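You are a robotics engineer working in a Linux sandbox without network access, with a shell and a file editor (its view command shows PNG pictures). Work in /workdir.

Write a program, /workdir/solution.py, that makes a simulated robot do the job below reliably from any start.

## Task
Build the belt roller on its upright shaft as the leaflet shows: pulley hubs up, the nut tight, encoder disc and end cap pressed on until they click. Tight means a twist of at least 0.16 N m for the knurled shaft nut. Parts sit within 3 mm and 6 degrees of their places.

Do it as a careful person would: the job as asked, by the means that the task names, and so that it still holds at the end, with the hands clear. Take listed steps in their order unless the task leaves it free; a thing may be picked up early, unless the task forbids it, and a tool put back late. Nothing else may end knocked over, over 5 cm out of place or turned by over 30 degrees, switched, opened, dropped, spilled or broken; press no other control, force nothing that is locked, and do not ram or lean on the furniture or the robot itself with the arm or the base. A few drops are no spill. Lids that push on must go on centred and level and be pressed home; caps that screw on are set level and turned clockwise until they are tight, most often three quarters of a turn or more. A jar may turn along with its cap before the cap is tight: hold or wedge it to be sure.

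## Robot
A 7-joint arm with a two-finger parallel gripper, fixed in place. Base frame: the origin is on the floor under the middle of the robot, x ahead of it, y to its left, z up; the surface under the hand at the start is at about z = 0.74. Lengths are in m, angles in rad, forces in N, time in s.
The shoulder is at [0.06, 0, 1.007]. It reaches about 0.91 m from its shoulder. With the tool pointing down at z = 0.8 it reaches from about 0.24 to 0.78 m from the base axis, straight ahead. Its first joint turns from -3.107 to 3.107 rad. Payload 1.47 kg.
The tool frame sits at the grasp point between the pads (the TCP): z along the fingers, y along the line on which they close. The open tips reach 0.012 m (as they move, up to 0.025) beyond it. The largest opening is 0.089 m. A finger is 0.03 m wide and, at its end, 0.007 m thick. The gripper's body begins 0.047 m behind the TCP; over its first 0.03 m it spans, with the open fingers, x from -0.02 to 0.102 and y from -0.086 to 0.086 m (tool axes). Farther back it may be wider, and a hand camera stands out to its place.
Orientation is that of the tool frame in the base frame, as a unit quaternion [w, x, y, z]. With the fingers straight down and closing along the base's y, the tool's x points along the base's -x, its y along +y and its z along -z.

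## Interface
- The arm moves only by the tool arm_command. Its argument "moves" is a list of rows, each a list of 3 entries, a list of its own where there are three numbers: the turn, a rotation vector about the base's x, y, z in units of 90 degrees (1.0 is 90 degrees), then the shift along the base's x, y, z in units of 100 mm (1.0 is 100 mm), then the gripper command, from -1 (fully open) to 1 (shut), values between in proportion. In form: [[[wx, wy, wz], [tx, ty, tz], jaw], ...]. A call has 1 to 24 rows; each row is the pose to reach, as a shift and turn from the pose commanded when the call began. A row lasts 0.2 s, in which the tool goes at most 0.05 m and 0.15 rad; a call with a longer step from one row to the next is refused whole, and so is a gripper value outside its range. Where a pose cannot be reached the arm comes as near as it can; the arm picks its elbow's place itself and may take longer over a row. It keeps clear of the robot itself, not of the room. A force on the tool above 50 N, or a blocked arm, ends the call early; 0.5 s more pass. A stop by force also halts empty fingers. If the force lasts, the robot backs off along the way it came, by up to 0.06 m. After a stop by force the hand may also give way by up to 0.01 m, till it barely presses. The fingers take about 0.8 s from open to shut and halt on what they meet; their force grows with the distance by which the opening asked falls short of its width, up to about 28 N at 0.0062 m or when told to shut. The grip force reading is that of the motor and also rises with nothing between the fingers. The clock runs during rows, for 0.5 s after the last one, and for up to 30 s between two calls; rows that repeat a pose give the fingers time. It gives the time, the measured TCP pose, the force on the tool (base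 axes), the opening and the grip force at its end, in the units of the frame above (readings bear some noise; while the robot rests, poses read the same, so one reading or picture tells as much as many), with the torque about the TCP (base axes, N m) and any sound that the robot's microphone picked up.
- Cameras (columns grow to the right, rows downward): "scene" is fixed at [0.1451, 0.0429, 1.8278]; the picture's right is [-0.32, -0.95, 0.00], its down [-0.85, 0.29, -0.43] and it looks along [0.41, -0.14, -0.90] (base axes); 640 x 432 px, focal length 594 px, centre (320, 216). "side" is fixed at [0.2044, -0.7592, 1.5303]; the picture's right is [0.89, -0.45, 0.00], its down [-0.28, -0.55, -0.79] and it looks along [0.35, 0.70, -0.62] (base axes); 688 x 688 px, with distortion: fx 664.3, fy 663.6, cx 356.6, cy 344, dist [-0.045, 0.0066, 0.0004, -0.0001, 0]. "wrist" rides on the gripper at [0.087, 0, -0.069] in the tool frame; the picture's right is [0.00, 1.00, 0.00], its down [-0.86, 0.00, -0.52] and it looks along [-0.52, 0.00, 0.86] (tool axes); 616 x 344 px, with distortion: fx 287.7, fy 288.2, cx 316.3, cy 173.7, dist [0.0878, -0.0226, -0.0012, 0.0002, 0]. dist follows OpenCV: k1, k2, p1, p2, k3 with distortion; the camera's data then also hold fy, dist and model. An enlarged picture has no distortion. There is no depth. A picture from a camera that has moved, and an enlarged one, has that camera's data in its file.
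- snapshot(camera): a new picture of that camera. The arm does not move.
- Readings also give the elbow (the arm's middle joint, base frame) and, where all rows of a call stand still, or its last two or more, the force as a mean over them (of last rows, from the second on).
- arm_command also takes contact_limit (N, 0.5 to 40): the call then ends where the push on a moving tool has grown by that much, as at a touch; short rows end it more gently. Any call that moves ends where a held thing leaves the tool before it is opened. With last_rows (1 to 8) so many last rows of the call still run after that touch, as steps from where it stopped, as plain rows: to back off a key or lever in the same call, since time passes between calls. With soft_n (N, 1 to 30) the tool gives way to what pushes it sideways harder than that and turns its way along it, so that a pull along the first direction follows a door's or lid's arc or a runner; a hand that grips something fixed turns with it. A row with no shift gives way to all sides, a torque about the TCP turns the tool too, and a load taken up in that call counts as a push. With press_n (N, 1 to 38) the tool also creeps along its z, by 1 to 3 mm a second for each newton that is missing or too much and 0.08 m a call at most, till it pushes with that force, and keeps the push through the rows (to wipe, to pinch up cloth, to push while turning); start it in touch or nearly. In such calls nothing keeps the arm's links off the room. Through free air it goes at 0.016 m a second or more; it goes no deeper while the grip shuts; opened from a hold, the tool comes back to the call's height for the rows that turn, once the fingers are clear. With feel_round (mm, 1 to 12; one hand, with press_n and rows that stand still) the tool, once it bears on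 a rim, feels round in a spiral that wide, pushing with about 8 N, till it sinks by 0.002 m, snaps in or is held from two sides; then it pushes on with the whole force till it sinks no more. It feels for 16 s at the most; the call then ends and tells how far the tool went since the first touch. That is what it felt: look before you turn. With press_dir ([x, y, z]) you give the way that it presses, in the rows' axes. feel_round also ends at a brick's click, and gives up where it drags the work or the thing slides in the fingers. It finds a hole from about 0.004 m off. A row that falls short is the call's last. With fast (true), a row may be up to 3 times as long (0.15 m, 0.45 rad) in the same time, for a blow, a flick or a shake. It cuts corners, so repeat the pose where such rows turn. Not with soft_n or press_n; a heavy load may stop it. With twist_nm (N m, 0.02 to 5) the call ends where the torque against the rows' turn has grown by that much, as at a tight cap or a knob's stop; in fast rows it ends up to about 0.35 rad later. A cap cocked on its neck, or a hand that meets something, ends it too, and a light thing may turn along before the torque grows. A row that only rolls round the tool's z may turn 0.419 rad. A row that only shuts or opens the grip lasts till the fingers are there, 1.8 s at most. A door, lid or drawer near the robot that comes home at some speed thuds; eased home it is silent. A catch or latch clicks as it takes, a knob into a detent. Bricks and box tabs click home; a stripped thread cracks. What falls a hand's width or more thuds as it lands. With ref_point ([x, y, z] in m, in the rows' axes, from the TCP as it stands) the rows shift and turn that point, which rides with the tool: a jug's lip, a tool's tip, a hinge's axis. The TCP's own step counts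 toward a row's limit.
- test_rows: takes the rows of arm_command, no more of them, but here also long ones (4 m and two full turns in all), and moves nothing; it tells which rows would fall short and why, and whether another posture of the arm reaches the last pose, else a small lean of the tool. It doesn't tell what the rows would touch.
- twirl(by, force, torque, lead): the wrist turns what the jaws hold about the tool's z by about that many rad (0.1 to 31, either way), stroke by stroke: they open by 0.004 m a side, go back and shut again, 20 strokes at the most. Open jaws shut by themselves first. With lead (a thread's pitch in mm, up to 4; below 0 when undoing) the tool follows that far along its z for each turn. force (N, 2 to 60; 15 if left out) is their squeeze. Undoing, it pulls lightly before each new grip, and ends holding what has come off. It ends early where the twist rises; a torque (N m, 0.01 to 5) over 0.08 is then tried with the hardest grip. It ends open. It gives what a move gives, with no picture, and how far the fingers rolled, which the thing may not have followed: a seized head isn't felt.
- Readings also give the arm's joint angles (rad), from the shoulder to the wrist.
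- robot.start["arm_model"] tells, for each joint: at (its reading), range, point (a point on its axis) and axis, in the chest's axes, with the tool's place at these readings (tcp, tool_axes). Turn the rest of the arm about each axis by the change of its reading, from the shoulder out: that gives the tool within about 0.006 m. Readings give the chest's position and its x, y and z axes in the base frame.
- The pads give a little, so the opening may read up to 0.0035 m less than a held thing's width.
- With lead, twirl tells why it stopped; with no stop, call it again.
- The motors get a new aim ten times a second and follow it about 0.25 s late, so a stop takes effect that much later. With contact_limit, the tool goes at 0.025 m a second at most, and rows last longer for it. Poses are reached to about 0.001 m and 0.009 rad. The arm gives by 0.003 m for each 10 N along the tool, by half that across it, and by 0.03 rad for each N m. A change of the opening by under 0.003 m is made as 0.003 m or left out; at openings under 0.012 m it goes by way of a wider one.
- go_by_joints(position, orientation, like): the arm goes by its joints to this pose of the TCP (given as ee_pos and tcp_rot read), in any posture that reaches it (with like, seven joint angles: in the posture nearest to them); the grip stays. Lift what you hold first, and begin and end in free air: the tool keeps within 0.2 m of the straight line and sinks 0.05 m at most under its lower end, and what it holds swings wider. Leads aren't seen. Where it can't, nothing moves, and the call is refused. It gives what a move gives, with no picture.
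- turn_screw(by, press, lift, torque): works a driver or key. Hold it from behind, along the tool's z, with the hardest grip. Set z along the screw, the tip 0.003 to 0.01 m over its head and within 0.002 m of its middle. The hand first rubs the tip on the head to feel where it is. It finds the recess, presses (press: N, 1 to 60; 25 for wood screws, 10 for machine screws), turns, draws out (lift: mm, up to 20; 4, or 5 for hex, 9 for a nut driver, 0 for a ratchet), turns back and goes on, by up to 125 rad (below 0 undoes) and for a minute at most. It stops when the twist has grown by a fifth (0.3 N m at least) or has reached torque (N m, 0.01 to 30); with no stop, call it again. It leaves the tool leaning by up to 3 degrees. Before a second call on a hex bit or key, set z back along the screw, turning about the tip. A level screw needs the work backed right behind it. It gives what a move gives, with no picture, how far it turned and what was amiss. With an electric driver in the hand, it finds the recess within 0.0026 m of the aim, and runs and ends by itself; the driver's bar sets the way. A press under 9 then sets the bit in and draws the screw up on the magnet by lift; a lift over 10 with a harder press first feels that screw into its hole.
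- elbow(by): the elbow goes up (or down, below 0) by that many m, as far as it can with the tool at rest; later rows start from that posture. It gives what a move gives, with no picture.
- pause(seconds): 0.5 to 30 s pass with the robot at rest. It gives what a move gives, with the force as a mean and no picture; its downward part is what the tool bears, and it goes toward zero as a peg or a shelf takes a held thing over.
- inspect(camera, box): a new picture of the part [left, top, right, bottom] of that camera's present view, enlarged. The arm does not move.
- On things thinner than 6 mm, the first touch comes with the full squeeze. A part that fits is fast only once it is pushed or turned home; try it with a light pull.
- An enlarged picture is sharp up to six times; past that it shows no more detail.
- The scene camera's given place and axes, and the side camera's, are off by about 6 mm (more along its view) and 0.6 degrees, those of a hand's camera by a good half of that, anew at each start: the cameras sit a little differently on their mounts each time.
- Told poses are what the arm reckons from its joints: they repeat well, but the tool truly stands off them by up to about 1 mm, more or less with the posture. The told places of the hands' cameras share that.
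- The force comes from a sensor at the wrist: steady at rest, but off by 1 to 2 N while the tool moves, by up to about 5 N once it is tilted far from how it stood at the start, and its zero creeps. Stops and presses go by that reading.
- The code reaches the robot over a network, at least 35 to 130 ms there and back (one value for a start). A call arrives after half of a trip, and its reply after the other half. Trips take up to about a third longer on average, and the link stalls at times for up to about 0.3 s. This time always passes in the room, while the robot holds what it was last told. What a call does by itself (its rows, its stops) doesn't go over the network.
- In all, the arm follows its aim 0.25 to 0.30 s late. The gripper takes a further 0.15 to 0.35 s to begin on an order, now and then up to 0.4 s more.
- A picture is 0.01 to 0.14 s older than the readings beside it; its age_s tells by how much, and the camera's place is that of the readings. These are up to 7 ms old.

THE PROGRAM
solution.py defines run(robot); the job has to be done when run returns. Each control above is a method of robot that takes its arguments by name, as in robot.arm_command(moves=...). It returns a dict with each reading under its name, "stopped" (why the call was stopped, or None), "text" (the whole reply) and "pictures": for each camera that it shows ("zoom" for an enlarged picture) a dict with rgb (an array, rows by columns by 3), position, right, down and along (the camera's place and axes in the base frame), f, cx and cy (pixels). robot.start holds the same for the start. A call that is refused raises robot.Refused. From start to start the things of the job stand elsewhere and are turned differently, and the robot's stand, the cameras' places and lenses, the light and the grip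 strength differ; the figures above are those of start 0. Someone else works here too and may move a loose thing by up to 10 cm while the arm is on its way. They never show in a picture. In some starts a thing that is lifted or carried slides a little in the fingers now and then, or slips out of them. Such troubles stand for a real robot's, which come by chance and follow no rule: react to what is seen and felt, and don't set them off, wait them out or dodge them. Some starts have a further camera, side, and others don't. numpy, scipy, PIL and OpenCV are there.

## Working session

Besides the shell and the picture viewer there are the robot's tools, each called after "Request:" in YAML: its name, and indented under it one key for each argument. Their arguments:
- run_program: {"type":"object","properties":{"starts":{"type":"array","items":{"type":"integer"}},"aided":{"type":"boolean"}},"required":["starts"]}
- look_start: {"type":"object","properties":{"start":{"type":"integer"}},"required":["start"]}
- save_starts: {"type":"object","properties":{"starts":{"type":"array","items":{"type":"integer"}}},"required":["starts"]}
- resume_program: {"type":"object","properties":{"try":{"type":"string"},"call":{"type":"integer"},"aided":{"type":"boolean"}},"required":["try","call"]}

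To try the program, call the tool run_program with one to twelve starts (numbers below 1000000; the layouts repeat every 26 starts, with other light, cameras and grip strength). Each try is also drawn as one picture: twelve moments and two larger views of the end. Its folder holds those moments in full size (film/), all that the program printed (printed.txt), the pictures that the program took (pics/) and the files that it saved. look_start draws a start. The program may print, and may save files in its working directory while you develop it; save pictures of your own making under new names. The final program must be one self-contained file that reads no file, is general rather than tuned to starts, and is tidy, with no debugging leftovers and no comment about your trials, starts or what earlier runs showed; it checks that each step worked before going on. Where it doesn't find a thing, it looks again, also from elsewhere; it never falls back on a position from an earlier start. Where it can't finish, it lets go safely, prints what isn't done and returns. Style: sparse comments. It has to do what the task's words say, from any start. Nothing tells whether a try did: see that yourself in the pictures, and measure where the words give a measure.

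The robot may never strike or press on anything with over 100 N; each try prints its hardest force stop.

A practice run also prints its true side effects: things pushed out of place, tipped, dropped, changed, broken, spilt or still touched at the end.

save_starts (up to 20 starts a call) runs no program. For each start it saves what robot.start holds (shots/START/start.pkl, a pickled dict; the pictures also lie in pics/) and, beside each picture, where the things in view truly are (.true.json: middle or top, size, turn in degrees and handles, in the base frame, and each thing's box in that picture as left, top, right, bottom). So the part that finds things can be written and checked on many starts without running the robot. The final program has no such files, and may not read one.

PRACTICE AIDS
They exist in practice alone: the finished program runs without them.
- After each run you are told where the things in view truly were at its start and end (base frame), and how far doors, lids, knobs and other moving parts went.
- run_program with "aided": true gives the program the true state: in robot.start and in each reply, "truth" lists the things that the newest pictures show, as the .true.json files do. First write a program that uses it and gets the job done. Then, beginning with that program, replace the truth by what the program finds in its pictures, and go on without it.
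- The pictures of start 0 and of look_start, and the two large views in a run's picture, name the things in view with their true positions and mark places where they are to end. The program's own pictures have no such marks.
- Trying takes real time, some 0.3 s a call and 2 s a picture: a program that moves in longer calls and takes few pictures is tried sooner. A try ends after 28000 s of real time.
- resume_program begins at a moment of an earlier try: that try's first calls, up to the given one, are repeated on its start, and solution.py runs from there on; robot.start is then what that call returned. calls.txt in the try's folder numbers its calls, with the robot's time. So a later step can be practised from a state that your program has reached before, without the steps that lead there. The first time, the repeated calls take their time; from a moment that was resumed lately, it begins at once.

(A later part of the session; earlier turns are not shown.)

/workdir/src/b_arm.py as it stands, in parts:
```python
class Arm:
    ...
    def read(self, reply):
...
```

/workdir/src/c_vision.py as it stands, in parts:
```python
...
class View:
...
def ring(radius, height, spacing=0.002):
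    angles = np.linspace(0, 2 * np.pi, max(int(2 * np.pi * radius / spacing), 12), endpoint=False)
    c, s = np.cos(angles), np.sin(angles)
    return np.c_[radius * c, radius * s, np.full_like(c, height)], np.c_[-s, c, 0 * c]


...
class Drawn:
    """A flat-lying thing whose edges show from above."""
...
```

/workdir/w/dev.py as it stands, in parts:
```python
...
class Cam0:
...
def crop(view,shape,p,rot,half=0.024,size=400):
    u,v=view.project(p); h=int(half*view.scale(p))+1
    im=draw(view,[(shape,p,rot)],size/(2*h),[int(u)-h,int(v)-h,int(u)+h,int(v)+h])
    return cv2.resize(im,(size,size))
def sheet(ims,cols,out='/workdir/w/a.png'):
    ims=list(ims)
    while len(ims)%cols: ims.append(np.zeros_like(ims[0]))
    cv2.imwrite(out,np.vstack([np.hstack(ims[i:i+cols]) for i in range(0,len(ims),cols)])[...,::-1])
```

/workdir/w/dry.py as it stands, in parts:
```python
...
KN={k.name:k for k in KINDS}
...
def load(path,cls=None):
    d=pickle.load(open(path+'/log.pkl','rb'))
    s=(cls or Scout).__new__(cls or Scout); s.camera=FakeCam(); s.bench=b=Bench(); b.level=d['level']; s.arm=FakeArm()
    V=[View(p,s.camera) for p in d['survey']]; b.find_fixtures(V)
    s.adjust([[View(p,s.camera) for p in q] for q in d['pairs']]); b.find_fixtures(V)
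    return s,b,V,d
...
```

```bash
cd /workdir && cat > w/t21.py <<'E'
exec(open('w/dry.py').read())
ims=[]
for a in sys.argv[1:]:
  st,name,ks=a.split(':'); d=pickle.load(open(sorted(glob.glob(f'runs/*_start{st}'))[-1]+'/log.pkl','rb'))
  cam=Cam0(d['error']); H=[h for h in d['hand'] if h[0].startswith(name)]
  for k in ks.split(','):
    nm,p,rot,gp,gr,hp,hr,pic,op=H[int(k)]; v=View(pic,cam)
    print(nm,(hp*1000).round(1),(gp*1000).round(1))
    ims.append(crop(v,KN[nm].shape,p+rot@hp,rot@hr,0.024,380))
sheet(ims,4)
E
python w/t21.py 134:nut:0,2,6 131:nut:0 134:enc:1,3 134:end:1 134:short:3; grep -A8 -E "^\[(72[0-9]) .*hover" runs/030_start134/trace.txt | cut -c1-150
```

```text
nut [-0.8 -0.1 23.9] [ 0.   0.  23.7]
nut [-5.7  0.5 28.6] [ 0.   0.  23.7]
nut [-4.8  0.3 28.9] [ 0.   0.  23.7]
nut [ 1.2 -0.  26.8] [ 4.5  0.  23.7]
encoder disc [-0.2 -0.1 23.8] [ 0.   0.  23.2]
encoder disc [-0.2 -0.2 22.8] [ 0.   0.  23.2]
end cap [-0.2 -0.1 23.7] [ 0.2  0.  22.7]
short spacer [-5.5 -0.  21.9] [-6.   0.  22.6]
[727 1189s]   hover: low 0.9503 fall 0.0 F [0.  0.7 0.6]
[728 1189s]     arm_command {'contact_limit': 5} [ 0.6841 -0.0549  0.9907] [0.4 0.1] F [ 0.1  0.6 -0.3] open 0.0157 stopped in row 5: the force on the
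[729 1191s]     arm_command {'contact_limit': 5} [ 0.6844 -0.0548  0.9806] [ 0.2 -0. ] F [-0.2  0.5  0.3] open 0.0157 stopped in row 5: the force on t
[730 1192s]     arm_command {'contact_limit': 5} [ 0.6844 -0.0548  0.9804] [ 0.1 -0. ] F [-0.7  0.6  0.3] open 0.0157 stopped in row 3: the force on t
[731 1194s]     arm_command {'contact_limit': 5} [ 0.6842 -0.0548  0.9799] [ 0.3 -0. ] F [-0.4  0.9  0.4] open 0.0157 stopped in row 2: the force on t
[732 1196s] TROUBLE in thread the encoder disc did not go onto the shaft
[737 1203s]     arm_command {'contact_limit': 3} [ 0.4909 -0.1151  0.7689] [193.7  60. ] F [-0.2  0.9  0.3] open 0.0157 stopped in row 10: the force o
[739 1209s] set down encoder disc [ 0.4907 -0.1149  0.7451]
[767 1243s] parts 2 of 2 []
```

View /workdir/w/a.png

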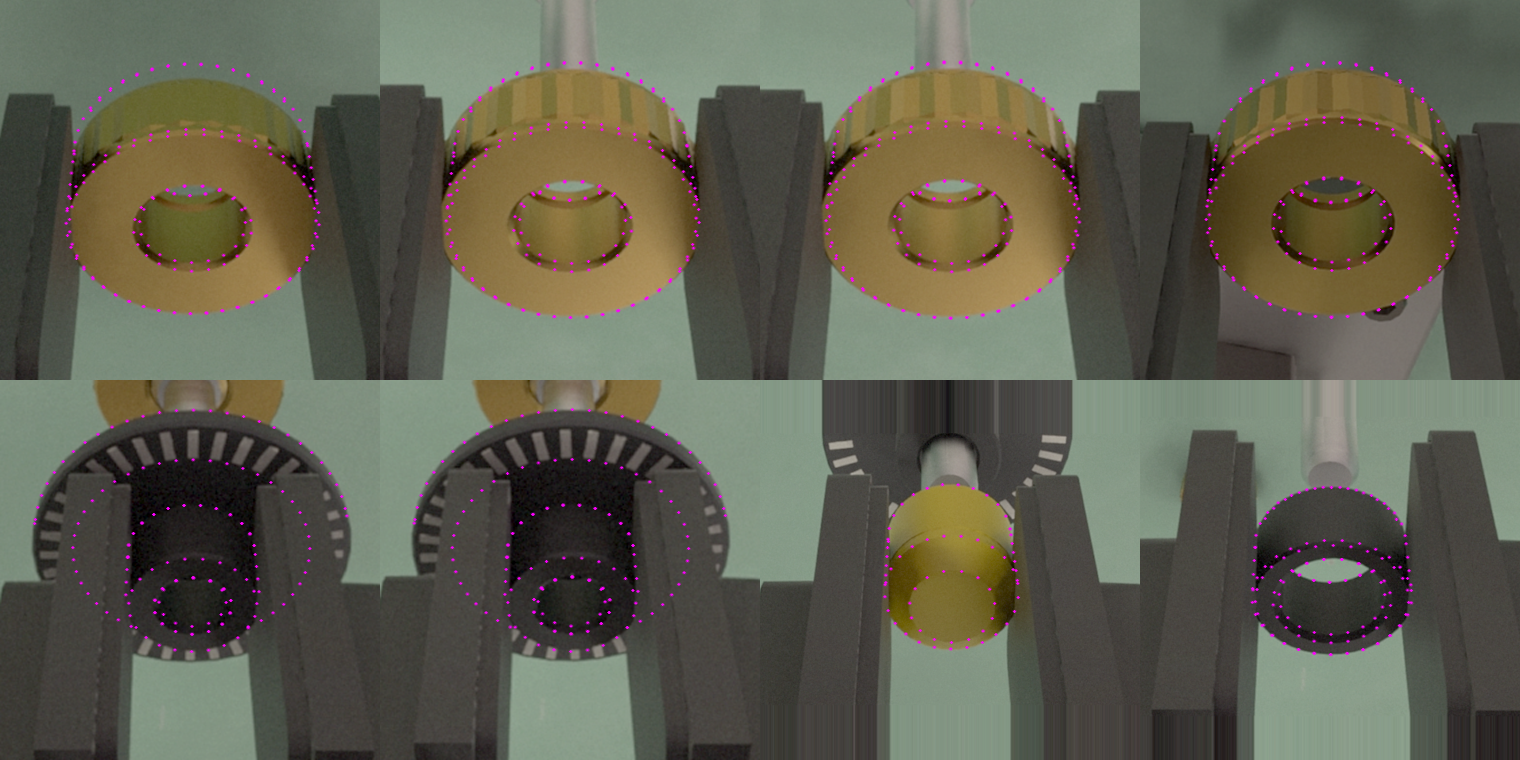

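```bash
cd /workdir && cat > w/t29.py <<'E'
exec(open('w/dry.py').read())
ims=[]
for st in (131,133,134,136):
    d=pickle.load(open(sorted(glob.glob(f'runs/*_start{st}'))[-1]+'/log.pkl','rb')); cam=Cam0(d['error'])
    h=[h for h in d['hand'] if h[0]=='nut'][1]; v=View(h[7],cam); p=h[1]+h[2]@h[3]
    ims.append(crop(v,Drawn([ring(0.0001,0)]),p,np.eye(3),0.02,380))
    S=[x for x in d['sight'] if x[0]=='nut'][-1]; v=View(S[3],cam); ims.append(crop(v,Drawn([ring(0.0001,0)]),S[1],np.eye(3),0.02,380))
sheet(ims[::2]+ims[1::2],4)
E
python w/t29.py; ls runs/024_start86/ runs/*start60/ | head -30
```

```text
runs/021_start60/:
calls.txt
film
film.png
log.pkl
pics
printed.txt
solution.py

runs/024_start86/:
calls.txt
film
film.png
log.pkl
pics
printed.txt
solution.py
```

View /workdir/w/a.png

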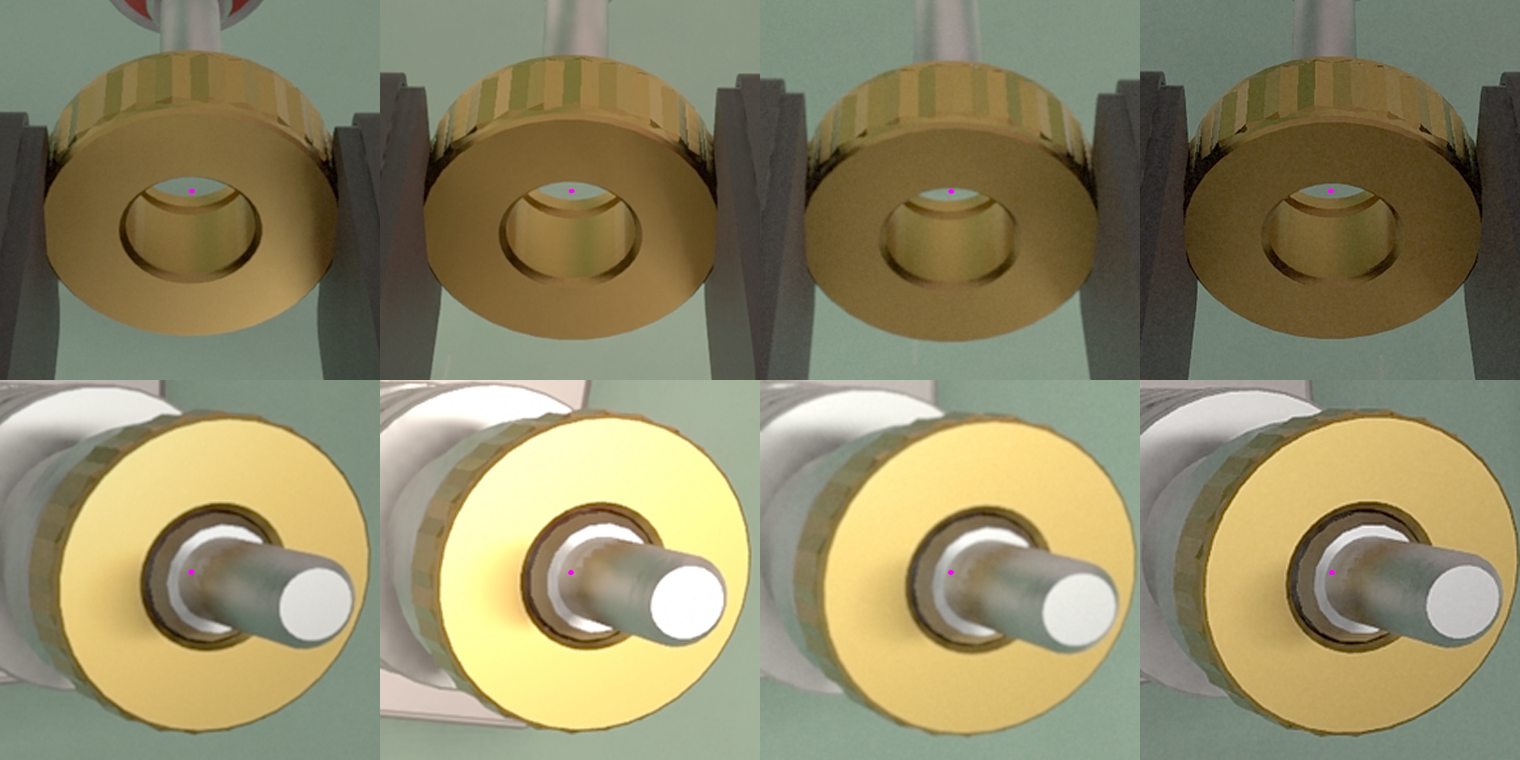

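```bash
cd /workdir && ls && ls src w && wc -l src/* && cat w/mk.sh && cat w/log.py
```

```text
pics
runs
shots
solution.py
src
start0
w
src:
a_base.py
b_arm.py
c_vision.py
d_shapes.py
e_bench.py
f_plan.py
g_scout.py
h_job.py

w:
a.png
b.png
dev.py
dry.py
e1.py
e10.py
e11.py
e12.py
e13.py
e14.py
e15.py
e16.py
e2.py
e3.py
e4.py
e5.py
e6.py
e7.py
e8.py
e9.py
ed.py
lib0.py
log.py
m0.png
m1.png
m2.png
mk.sh
mont.py
o1.txt
o2.txt
ortho.py
sim.py
t1.py
t10.py
t11.py
t12.py
t13.py
t14.py
t15.py
t16.py
t17.py
t18.py
t19.py
t2.py
t20.py
t21.py
t22.py
t23.py
t24.py
t25.py
t26.py
t27.py
t28.py
t29.py
t3.py
t4.py
t5.py
t6.py
t7.py
t8.py
t9.py
tile.py
tr.py
truth.py
  105 src/a_base.py
   62 src/b_arm.py
  227 src/c_vision.py
  123 src/d_shapes.py
  257 src/e_bench.py
  245 src/f_plan.py
  177 src/g_scout.py
  278 src/h_job.py
 1474 total
#!/bin/bash
cd /workdir; cat src/[a-y]_*.py "$@" > solution.py


import pickle,time,traceback
np.set_printoptions(precision=4,suppress=True,linewidth=200,legacy='1.25')
LOG={'close':[],'hand':[],'sight':[],'surveys':[]}
def pack(v): return dict(rgb=v.rgb,f=v.f,cx=v.middle[0]+.5,cy=v.middle[1]+.5,position=v.told_origin,right=v.told_axes[0],down=v.told_axes[1],along=v.told_axes[2])
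OUT=open('trace.txt','w'); J=[None]; N=[0]
def say(*a): print(f'[{N[0]} {J[0].arm.reply["t"]:.0f}s]',*a,file=OUT,flush=True)
def mm(v): return (np.array(v)*1000).round(1)
def lean_of(h): return round(np.degrees(np.arctan2(h.axis[0],-h.axis[2])),1)
def wrap(cls,name,after):
    f=getattr(cls,name)
    def g(s,*a,**k):
        try: r=f(s,*a,**k)
        except Trouble as e: say('TROUBLE in',name,e); raise
        after(s,r,*a,**k); return r
    setattr(cls,name,g)
class Counted:
    def __init__(s,r): s.r=r
    def __getattr__(s,n):
        f=getattr(s.r,n)
        if n in('start','Refused'): return f
        def g(**k):
            N[0]+=1; r=f(**k)
            if J[0] is not None:
                h=[l for l in r['text'].splitlines() if l.startswith('heard')]
                opts={a:b for a,b in k.items() if a not in('moves','box','position','orientation','like','camera')}
                if r.get('stopped') or h or 'press_n' in k or 'twist_nm' in k or n in('twirl','elbow') or 'contact_limit' in k and len(k['moves'])>0 and J[0].held: say('   ',n,opts,np.array(r['ee_pos']),*([mm((J[0].bench.tip-r['ee_pos']-J[0].arm.rot@J[0].held.p)[:2])] if J[0].held else []),*([np.round(r['joint angles'],1)] if n=='elbow' else []),'F',np.round(r.get('mean force',r['wrist_force']),1),'open',r['opening'],*(['M',r['moment']] if 'twist_nm' in k else []),(r.get('stopped') or '')[:70],*h)
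            return r
        return g
LAST=[None]
wrap(Camera,'window',lambda s,r,box: LAST.__setitem__(0,r))
wrap(Arm,'settle',lambda s,r,g,pt=(0,0,0): say('  settled',mm(g-s.p-s.rot@pt)))
wrap(Scout,'sweep',lambda s,r,sh: (LOG.setdefault('survey',[pack(v) for v in r]),LOG['surveys'].append((len(s.bench.stack),[pack(v) for v in r])) if sh else 0))
wrap(Scout,'adjust',lambda s,r,pairs: (LOG.update(pairs=[[pack(v) for v in p] for p in pairs],level=s.bench.level,error=s.camera.error),say('calibrated',mm(s.camera.error),s.bench.tip,s.bench.level)))
wrap(Bench,'find_parts',lambda s,r,v,w: say('parts',len(s.parts),'of',len(w),[(p.kind.name,p.p.round(3).tolist(),round(p.score,2),round(degrees_between(p.axis,UP))) for p in s.parts if p.score<0.38 or p.axis[2]<0.99]))
_study=Scout.study
def study(s,part):
    p,rot=part.p,part.rot; s.views=[]
    try: _study(s,part); say('study',part.kind.name,part.p,'moved',mm(part.p-p),f'score {part.score:.2f} tilt {degrees_between(part.axis,UP):.0f}')
    finally: LOG['close'].append((part.kind.name,p,rot,[pack(v) for v in s.views]))
Scout.study=study
wrap(Scout,'sight',lambda s,r,part,reach,v: (LOG['sight'].append((part.kind.name,part.p,part.rot,pack(v))),say('  sight',f'{r.score:.2f}',mm(v.on_plane(v.project(r.p),part.p[2])-part.p))))
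def hand_log(s,r):
    LOG['hand'].append((s.held.kind.name,s.arm.p,s.arm.rot,s.grip.held.p,s.grip.held.rot,s.held.p,s.held.rot,pack(LAST[0]),s.arm.opening))
    say('  in hand',f'{s.held.score:.2f}',mm(s.held.p),lean_of(s.held),'planned',mm(s.grip.held.p),lean_of(s.grip.held),f'w {s.grip.width:.3f} open {s.arm.opening} direct {s.grip.direct} cost {s.grip.cost:.1f}','q',s.arm.q.round(1))
wrap(Job,'look_in_hand',hand_log)
wrap(Job,'hover',lambda s,r: say('  hover: low',round(r,4),'fall',mm(r-s.held.kind.height/2-s.bench.rest_for(s.held.kind)),'F',s.arm.force.round(1)))
wrap(Job,'is_on_shaft',lambda s,r,k,b: say('  on shaft',k.name,mm(s.rise) if r else 'NO'))
wrap(Job,'set_down',lambda s,r: say('set down',s.bench.parts[-1].kind.name,s.bench.parts[-1].p))
for n in ('pick','thread','tighten','press_disc','press_cap','choose'): wrap(Job,n,lambda *a,**k:0)
def run(robot):
    job=J[0]=Job(Counted(robot)); t0=time.process_time()
    try: job.build(); job.get_ready(); print('done')
    except Exception: print(traceback.format_exc()[-700:])
    finally:
        say('end cpu',round(time.process_time()-t0)); pickle.dump(LOG,open('log.pkl','wb'))
```

```bash
cd /workdir && cat src/a_base.py src/b_arm.py src/c_vision.py
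```

```text
"""Builds the belt roller on its upright shaft, finding everything with the wrist camera."""
import copy
import functools
import heapq
import itertools
from dataclasses import dataclass

import cv2
import numpy as np
from scipy import ndimage
from scipy.optimize import least_squares
from scipy.spatial.transform import Rotation

MM = 0.001
UP = np.array([0.0, 0.0, 1.0])
FULL_OPENING = 0.0888


class Trouble(Exception):
    """A step did not work out; it may be tried again."""


def turn(vector):
    return Rotation.from_rotvec(vector).as_matrix()


def turn_between(start, end):
    return Rotation.from_matrix(end @ start.T).as_rotvec()


def unit(v):
    return v / np.linalg.norm(v, axis=-1, keepdims=True)


def heading(angle):
    return np.array([np.cos(angle), np.sin(angle), 0.0])


def degrees_between(a, b):
    return np.degrees(np.arccos(np.clip(a @ b, -1, 1)))


def frame_on(axis):
    """The rotation that takes z to the axis by the shortest way."""
    hinge = np.cross(UP, axis)
    size = np.linalg.norm(hinge)
    return turn((hinge / size if size > 1e-9 else heading(0)) * np.arctan2(size, axis[2]))


def tool_axes(yaw, lean=0.0):
    """Fingers down, the camera towards yaw; a lean above 0 swings the fingers that way too."""
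    return turn(UP * yaw) @ turn([0, -lean, 0]) @ np.diag([1.0, -1.0, -1.0])


def tip_reach(opening):
    """How far the finger tips stand beyond the TCP."""
    return np.interp(opening, [0, 0.016, 0.028, 0.04, 0.055, 0.07, FULL_OPENING],
                     [0.0248, 0.0254, 0.0253, 0.0242, 0.0222, 0.0188, 0.0123])


class Kinematics:
    def __init__(self, start):
        model = start["arm_model"]
        chest, axes = np.array(start["chest position"]), np.array(start["chest axes"])
        self.rest = np.array(model["at"])
        self.low, self.high = np.array(model["range"]).T
        self.points = chest + np.array(model["point"]) @ axes
        self.axes = unit(np.array(model["axis"]) @ axes)
        self.tcp = chest + np.array(model["tcp"]) @ axes
        self.tool = Rotation.from_matrix((np.array(model["tool_axes"]) @ axes).T).as_matrix()
        self.shoulder = self.points[0]

    def forward(self, q):
        rot, shift, points, axes = np.eye(3), np.zeros(3), [], []
        for point, axis, step in zip(self.points, self.axes, turn(self.axes * (q - self.rest)[:, None])):
            points.append(rot @ point + shift)
            axes.append(rot @ axis)
            rot = rot @ step
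            shift = points[-1] - rot @ point
        return rot @ self.tcp + shift, rot @ self.tool, np.array(points), np.array(axes)

    def azimuth(self, p):
        return np.arctan2(p[1] - self.shoulder[1], p[0] - self.shoulder[0])

    def solve(self, p, rot, seed=None):
        """Joint angles with the elbow up, elbow and wrist a little bent and the wrist not flipped, or None."""
        if np.linalg.norm(p - 0.247 * rot[:, 2] - self.shoulder) > 0.725:
            return None
        if seed is None:
            az = self.azimuth(p - 0.247 * rot[:, 2])
            roll = np.angle(np.exp(1j * (az - np.pi / 2 - np.arctan2(rot[1, 1], rot[0, 1]))))
            seed = [az, 0.3, 0, 1.7, 0, 1.3, roll]
        q = np.array(seed, float)
        for n in range(50):
            tcp, tool, points, axes = self.forward(q)
            error = np.r_[p - tcp, 0.3 * turn_between(tool, rot)]
            if n > 7 and np.linalg.norm(error) < 3e-4:
                within = np.all((q > self.low + 0.12) & (q < self.high - 0.12))
                return q if within and q[5] > 0.3 and abs(q[4]) < 1.7 else None
            jac = np.vstack([np.cross(axes, tcp - points).T, 0.3 * axes.T])
            ease = -q * [0, 0, 0.6, 0, 0.3, 0, 0] * (n < 8)
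            step = ease + jac.T @ np.linalg.solve(jac @ jac.T + 2e-5 * np.eye(6), error - jac @ ease)
            q += step * min(1, 0.5 / np.abs(step).max())
            q[3] = max(q[3], 0.52)
        return None


class Arm:
    def __init__(self, robot):
        self.robot = robot
        self.model = Kinematics(robot.start)
        self.width = FULL_OPENING
        self.sounds = []
        self.read(robot.start)

    def read(self, reply):
        self.reply = reply
        w, x, y, z = reply["tcp_rot"]
        self.p = np.array(reply["ee_pos"])
        self.rot = Rotation.from_quat([x, y, z, w]).as_matrix()
        self.q = np.array(reply["joint angles"])
        self.opening = reply["opening"]
        self.force = np.array(reply.get("mean force", reply["wrist_force"]))
        self.sounds += [line for line in reply["text"].splitlines() if line.startswith("heard")]
        return reply

    def call(self, control, **arguments):
        """Runs a control. Tells why it was stopped, if it was."""
        try:
            return self.read(getattr(self.robot, control)(**arguments))["stopped"]
        except self.robot.Refused as refusal:
            raise Trouble(refusal) from None

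    def rows(self, shift, spin=(0, 0, 0), step=0.04, dwell=0, **options):
        """Shifts and turns the tool from where it is."""
        shift, spin = np.array(shift, float), np.array(spin, float)
        count = int(np.ceil(max(np.linalg.norm(shift) / step, np.linalg.norm(spin) / 0.12, 1)))
        shares = np.minimum(np.arange(1, count + dwell + 1) / count, 1)
        jaw = float(np.clip(1 - 2 * self.width / FULL_OPENING, -1, 1))
        done = 0.0
        for first in range(0, len(shares), 24):
            chunk = shares[first:first + 24] - done
            moves = [[(spin * s * 2 / np.pi).tolist(), (shift * s * 10).tolist(), jaw] for s in chunk]
            stop = self.call("arm_command", moves=moves, **options)
            if stop:
                return stop
            done += chunk[-1]
        return None

    def move(self, p, rot=None, **options):
        return self.rows(p - self.p, (0, 0, 0) if rot is None else turn_between(self.rot, rot), **options)

    def settle(self, goal, point=(0, 0, 0)):
        """Corrects what a move has missed, till a point that rides with the tool is at the goal."""
        for _ in range(3):
            miss = goal - self.p - self.rot @ point
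            if np.linalg.norm(miss[:2]) < 0.0005 or self.rows(0.7 * miss, dwell=1):
                return

    def jaws(self, width):
        self.width = width
        return self.rows((0, 0, 0))

    def swing(self, q):
        p, rot = self.model.forward(q)[:2]
        x, y, z, w = Rotation.from_matrix(rot).as_quat().tolist()
        return self.call("go_by_joints", position=p.tolist(), orientation=[w, x, y, z], like=q.tolist())


class Camera:
    """The wrist camera. Its error on the mount is a shift and a turn in its own axes."""

    def __init__(self, arm):
        self.arm = arm
        self.lens = arm.robot.snapshot(camera="wrist")["pictures"]["wrist"]
        self.place = arm.rot.T @ (self.lens["position"] - arm.p)
        self.axes = np.array([self.lens[k] for k in ("right", "down", "along")]) @ arm.rot
        self.error = np.zeros(6)

    def window(self, box):
        arm = self.arm
        picture = arm.robot.inspect(camera="wrist", box=[int(b) for b in box])["pictures"]["zoom"]
        return View(dict(picture, position=arm.p + arm.rot @ self.place), self)

    def look(self, target, half):
        """An enlarged picture that shows at least half a width around the target."""
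        lens, (rows, columns) = self.lens, self.lens["rgb"].shape[:2]
        ray = self.axes @ (self.arm.rot.T @ (target - self.arm.p) - self.place) - self.error[:3]
        flat = ray[:2] / ray[2]
        middle = [lens["cx"], lens["cy"]] + lens["f"] * flat * (1 + lens["dist"][0] * flat @ flat)
        size = np.clip(half * lens["f"] / ray[2], rows / 12, rows / 2 - 1) * np.array([columns / rows, 1])
        middle = np.clip(middle, size, [columns, rows] - size)
        return self.window(np.r_[middle - size, middle + size])


class View:
    def __init__(self, picture, camera):
        self.rgb, self.camera = picture["rgb"], camera
        self.f, self.middle = picture["f"], np.array([picture["cx"], picture["cy"]]) - 0.5
        self.told_origin = np.array(picture["position"])
        self.told_axes = np.array([picture[k] for k in ("right", "down", "along")])
        self.fields = {}

    def pose(self, error=None):
        error = self.camera.error if error is None else error
        return self.told_origin + error[:3] @ self.told_axes, turn(error[3:]) @ self.told_axes

    @property
    def origin(self):
        return self.pose()[0]

    def project(self, points, error=None):
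        origin, axes = self.pose(error)
        rays = (points - origin) @ axes.T
        return self.middle + self.f * rays[..., :2] / np.maximum(rays[..., 2:], 1e-3)

    def on_plane(self, pixel, height):
        origin, axes = self.pose()
        ray = np.r_[(np.array(pixel) - self.middle) / self.f, 1] @ axes
        return origin + ray * (height - origin[2]) / ray[2]

    def scale(self, point):
        return self.f / np.linalg.norm(point - self.origin)

    def shows(self, points, border=0.0):
        pixels = self.project(points)
        return np.all((pixels >= border) & (pixels <= np.array(self.rgb.shape[1::-1]) - 1 - border), axis=-1)

    def field(self, blur):
        if not self.fields:
            self.fields[0] = edge_field(self.rgb)
        if blur not in self.fields:
            self.fields[blur] = cv2.GaussianBlur(self.fields[0], (0, 0), blur) * np.float32(np.hypot(1, blur / 1.5))
        return self.fields[blur]


def sample(image, pixels):
    return cv2.remap(image, pixels.astype(np.float32, copy=False), None, cv2.INTER_LINEAR)


def tint(rgb):
    """Red and blue against green, as logarithms, so that shade and exposure drop out."""
    level = np.log(cv2.GaussianBlur(rgb.astype(np.float32), (0, 0), 1) + 4)
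    return level[..., ::2] - level[..., 1:2]


def edge_field(rgb):
    """Edge strength (0 to 1, whatever the contrast) times the cosine and sine of twice the edge's angle."""
    image = cv2.GaussianBlur(np.sqrt(rgb.astype(np.float32) + 6), (0, 0), 0.8)
    gx, gy = cv2.Scharr(image, -1, 1, 0) / 32, cv2.Scharr(image, -1, 0, 1) / 32
    xx, xy, yy = (gx * gx).mean(2), (gx * gy).mean(2), (gy * gy).mean(2)
    strength = np.sqrt(xx + yy)
    nearby = cv2.dilate(strength, np.ones((5, 5)))
    floor = max(3 * np.median(strength), 0.06)
    return np.dstack([xx - yy, 2 * xy]) / (nearby ** 2 + floor ** 2)[..., None]


def ring(radius, height, spacing=0.002):
    angles = np.linspace(0, 2 * np.pi, max(int(2 * np.pi * radius / spacing), 12), endpoint=False)
    c, s = np.cos(angles), np.sin(angles)
    return np.c_[radius * c, radius * s, np.full_like(c, height)], np.c_[-s, c, 0 * c]


def line(a, b, spacing=0.002):
    a, b = np.array(a, float), np.array(b, float)
    count = max(int(np.linalg.norm(b - a) / spacing), 1)
    return a + np.outer((np.arange(count) + 0.5) / count, b - a), np.tile(unit(b - a), (count, 1))


def joined(pieces):
    return tuple(np.concatenate(column) for column in zip(*pieces))


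class Turned:
    """A solid of revolution about z, from its section and the circles that show on it (radius, height in mm)."""

    def __init__(self, section, circles, centre):
        self.section = (np.array(section, float) - [0, centre]) * MM
        self.circles = (np.array(circles, float) - [0, centre]) * MM
        self.low = self.section[:, 1].min()
        cells = np.round((self.section - [0, self.low]) * 1e4).astype(np.int32)
        solid = cv2.fillPoly(np.zeros(cells.max(0)[::-1] + 2, np.uint8), [cells], 1)
        self.solid = cv2.erode(solid, np.ones((5, 5)), borderType=cv2.BORDER_REPLICATE) > 0
        self.solid[:3] = False
        self.rings = joined(ring(r, z) for r, z in self.circles)
        self.walls = [(a[0], a[1], b[1]) for a, b in zip(self.section, self.section[1:])
                      if a[0] == b[0] and b[1] - a[1] > 1.5 * MM]

    def unhidden(self, points, eye):
        steps = points[:, None] + unit(eye - points)[:, None] * np.arange(0.5, 30, 0.8)[:, None] * MM
        row = np.clip(((steps[..., 2] - self.low) * 1e4).astype(int), 0, self.solid.shape[0] - 1)
        column = np.minimum((np.hypot(steps[..., 0], steps[..., 1]) * 1e4).astype(int), self.solid.shape[1] - 1)
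        return ~self.solid[row, column].any(1)

    def edges(self, eye):
        pieces = [self.rings]
        for radius, low, high in self.walls:
            aside = np.arccos(min(radius / max(np.hypot(eye[0], eye[1]), 1e-6), 1))
            for sign in (-1, 1):
                foot = radius * heading(np.arctan2(eye[1], eye[0]) + sign * aside)
                pieces.append(line(foot + low * UP, foot + high * UP))
        points, tangents = joined(pieces)
        keep = self.unhidden(points, eye)
        return points[keep], tangents[keep]


class Drawn:
    """A flat-lying thing whose edges show from above."""

    def __init__(self, pieces):
        self.all_edges = joined(pieces)

    def edges(self, eye):
        return self.all_edges


def corners(x, y, half_x, half_y, height):
    return np.array([[1, 1, 1], [-1, 1, 1], [-1, -1, 1], [1, -1, 1]]) * [half_x, half_y, height] + [x, y, 0]


def sides(outline):
    return [line(a, b, 0.004) for a, b in zip(outline, np.roll(outline, 1, 0))]


def edge_terms(shape, p, rot, view):
    """Pixels of the shape's edges, their doubled angles (all slants weighing alike), their motion and normals."""
    origin, axes = view.pose()
    points, tangents = shape.edges(rot.T @ (origin - p))
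    arms = points @ rot.T
    rays = (p + arms - origin) @ axes.T
    flat = rays[:, :2] / rays[:, 2:]
    pixels = view.middle + view.f * flat
    by_shift = (axes[:2] - flat[:, :, None] * axes[2]) * (view.f / rays[:, 2])[:, None, None]
    along = np.einsum("nij,nj->ni", by_shift, tangents @ rot.T)
    normals = unit(along[:, ::-1] * [1, -1] + 1e-9)
    doubled = np.c_[normals[:, 0] ** 2 - normals[:, 1] ** 2, 2 * normals[:, 0] * normals[:, 1]]
    slant = (np.arctan2(doubled[:, 1], doubled[:, 0]) * 3 / np.pi + 6).astype(int) % 6
    weights = 1 / (np.bincount(slant)[slant] + len(slant) / 24)
    doubled *= (weights / weights.mean())[:, None]
    motion = np.concatenate([by_shift, np.cross(arms[:, None], by_shift)], axis=2)
    keep = np.all((pixels > 1) & (pixels < np.array(view.rgb.shape[1::-1]) - 2), axis=1)
    return pixels[keep], doubled[keep], motion[keep], normals[keep]


def edge_score(shape, p, rot, views, blur=0):
    total = count = 0
    for view in views:
        pixels, doubled, _, _ = edge_terms(shape, p, rot, view)
        if len(pixels):
            total += np.sum(sample(view.field(blur), pixels[None])[0] * doubled)
            count += len(pixels)
    return total / max(count, 30)


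def fit(shape, p, rot, views, freedom, blurs):
    """Moves a shape onto the edges in the views. Rows of freedom are the largest steps (shift, turn) to try."""
    noise = np.random.default_rng(0)
    for blur in blurs:
        terms = [(view, *edge_terms(shape, p, rot, view)) for view in views]
        terms = [term for term in terms if len(term[1])]
        if not terms:
            break
        across = np.concatenate([np.einsum("ni,nij->nj", term[4], term[3]) for term in terms]) @ freedom.T
        stiffness = across.T @ across / len(across) / max(blur, 0.5) ** 2 + np.eye(len(freedom))
        spread = np.linalg.inv(np.linalg.cholesky(stiffness)) @ freedom
        best = np.zeros(6)
        for size in (0.8, 0.5, 0.25):
            draws = noise.normal(size=(30, len(freedom))) @ spread * size
            trials = best + np.vstack([np.zeros(6), draws, -draws])
            scores = 0
            for view, pixels, doubled, motion, _ in terms:
                moved = pixels + (trials @ motion.reshape(-1, 6).T).reshape(len(trials), -1, 2)
                scores = scores + sample(view.field(blur), moved).reshape(len(trials), -1) @ doubled.ravel()
            best = np.average(trials[np.argsort(-scores)[:5]], axis=0, weights=[5, 4, 3, 2, 1])
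        p, rot = p + best[:3], turn(best[3:]) @ rot
    return p, rot, edge_score(shape, p, rot, views)


def seek(shape, p, rot, view, reach):
    """Slides a shape across the line of sight to where its edges fit best: that place and its score."""
    pixels, doubled, _, _ = edge_terms(shape, p, rot, view)
    if not len(pixels):
        return p, 0.0
    step = reach * view.scale(p) / 12
    shifts = np.dstack(np.mgrid[-12:13, -12:13]).reshape(-1, 2) * step
    grid = pixels[::2].astype(np.float32) + shifts[:, None].astype(np.float32)
    responses = sample(view.field(max(round(step), 1)), grid).reshape(len(shifts), -1)
    scores = responses @ doubled[::2].ravel().astype(np.float32) / max(len(pixels) / 2, 15)
    origin, axes = view.pose()
    return p + shifts[scores.argmax()] @ axes[:2] * ((p - origin) @ axes[2]) / view.f, scores.max()


def leeway(shifts=(), turns=()):
    return np.array([np.r_[s, 0, 0, 0] for s in shifts] + [np.r_[0, 0, 0, t] for t in turns])
```

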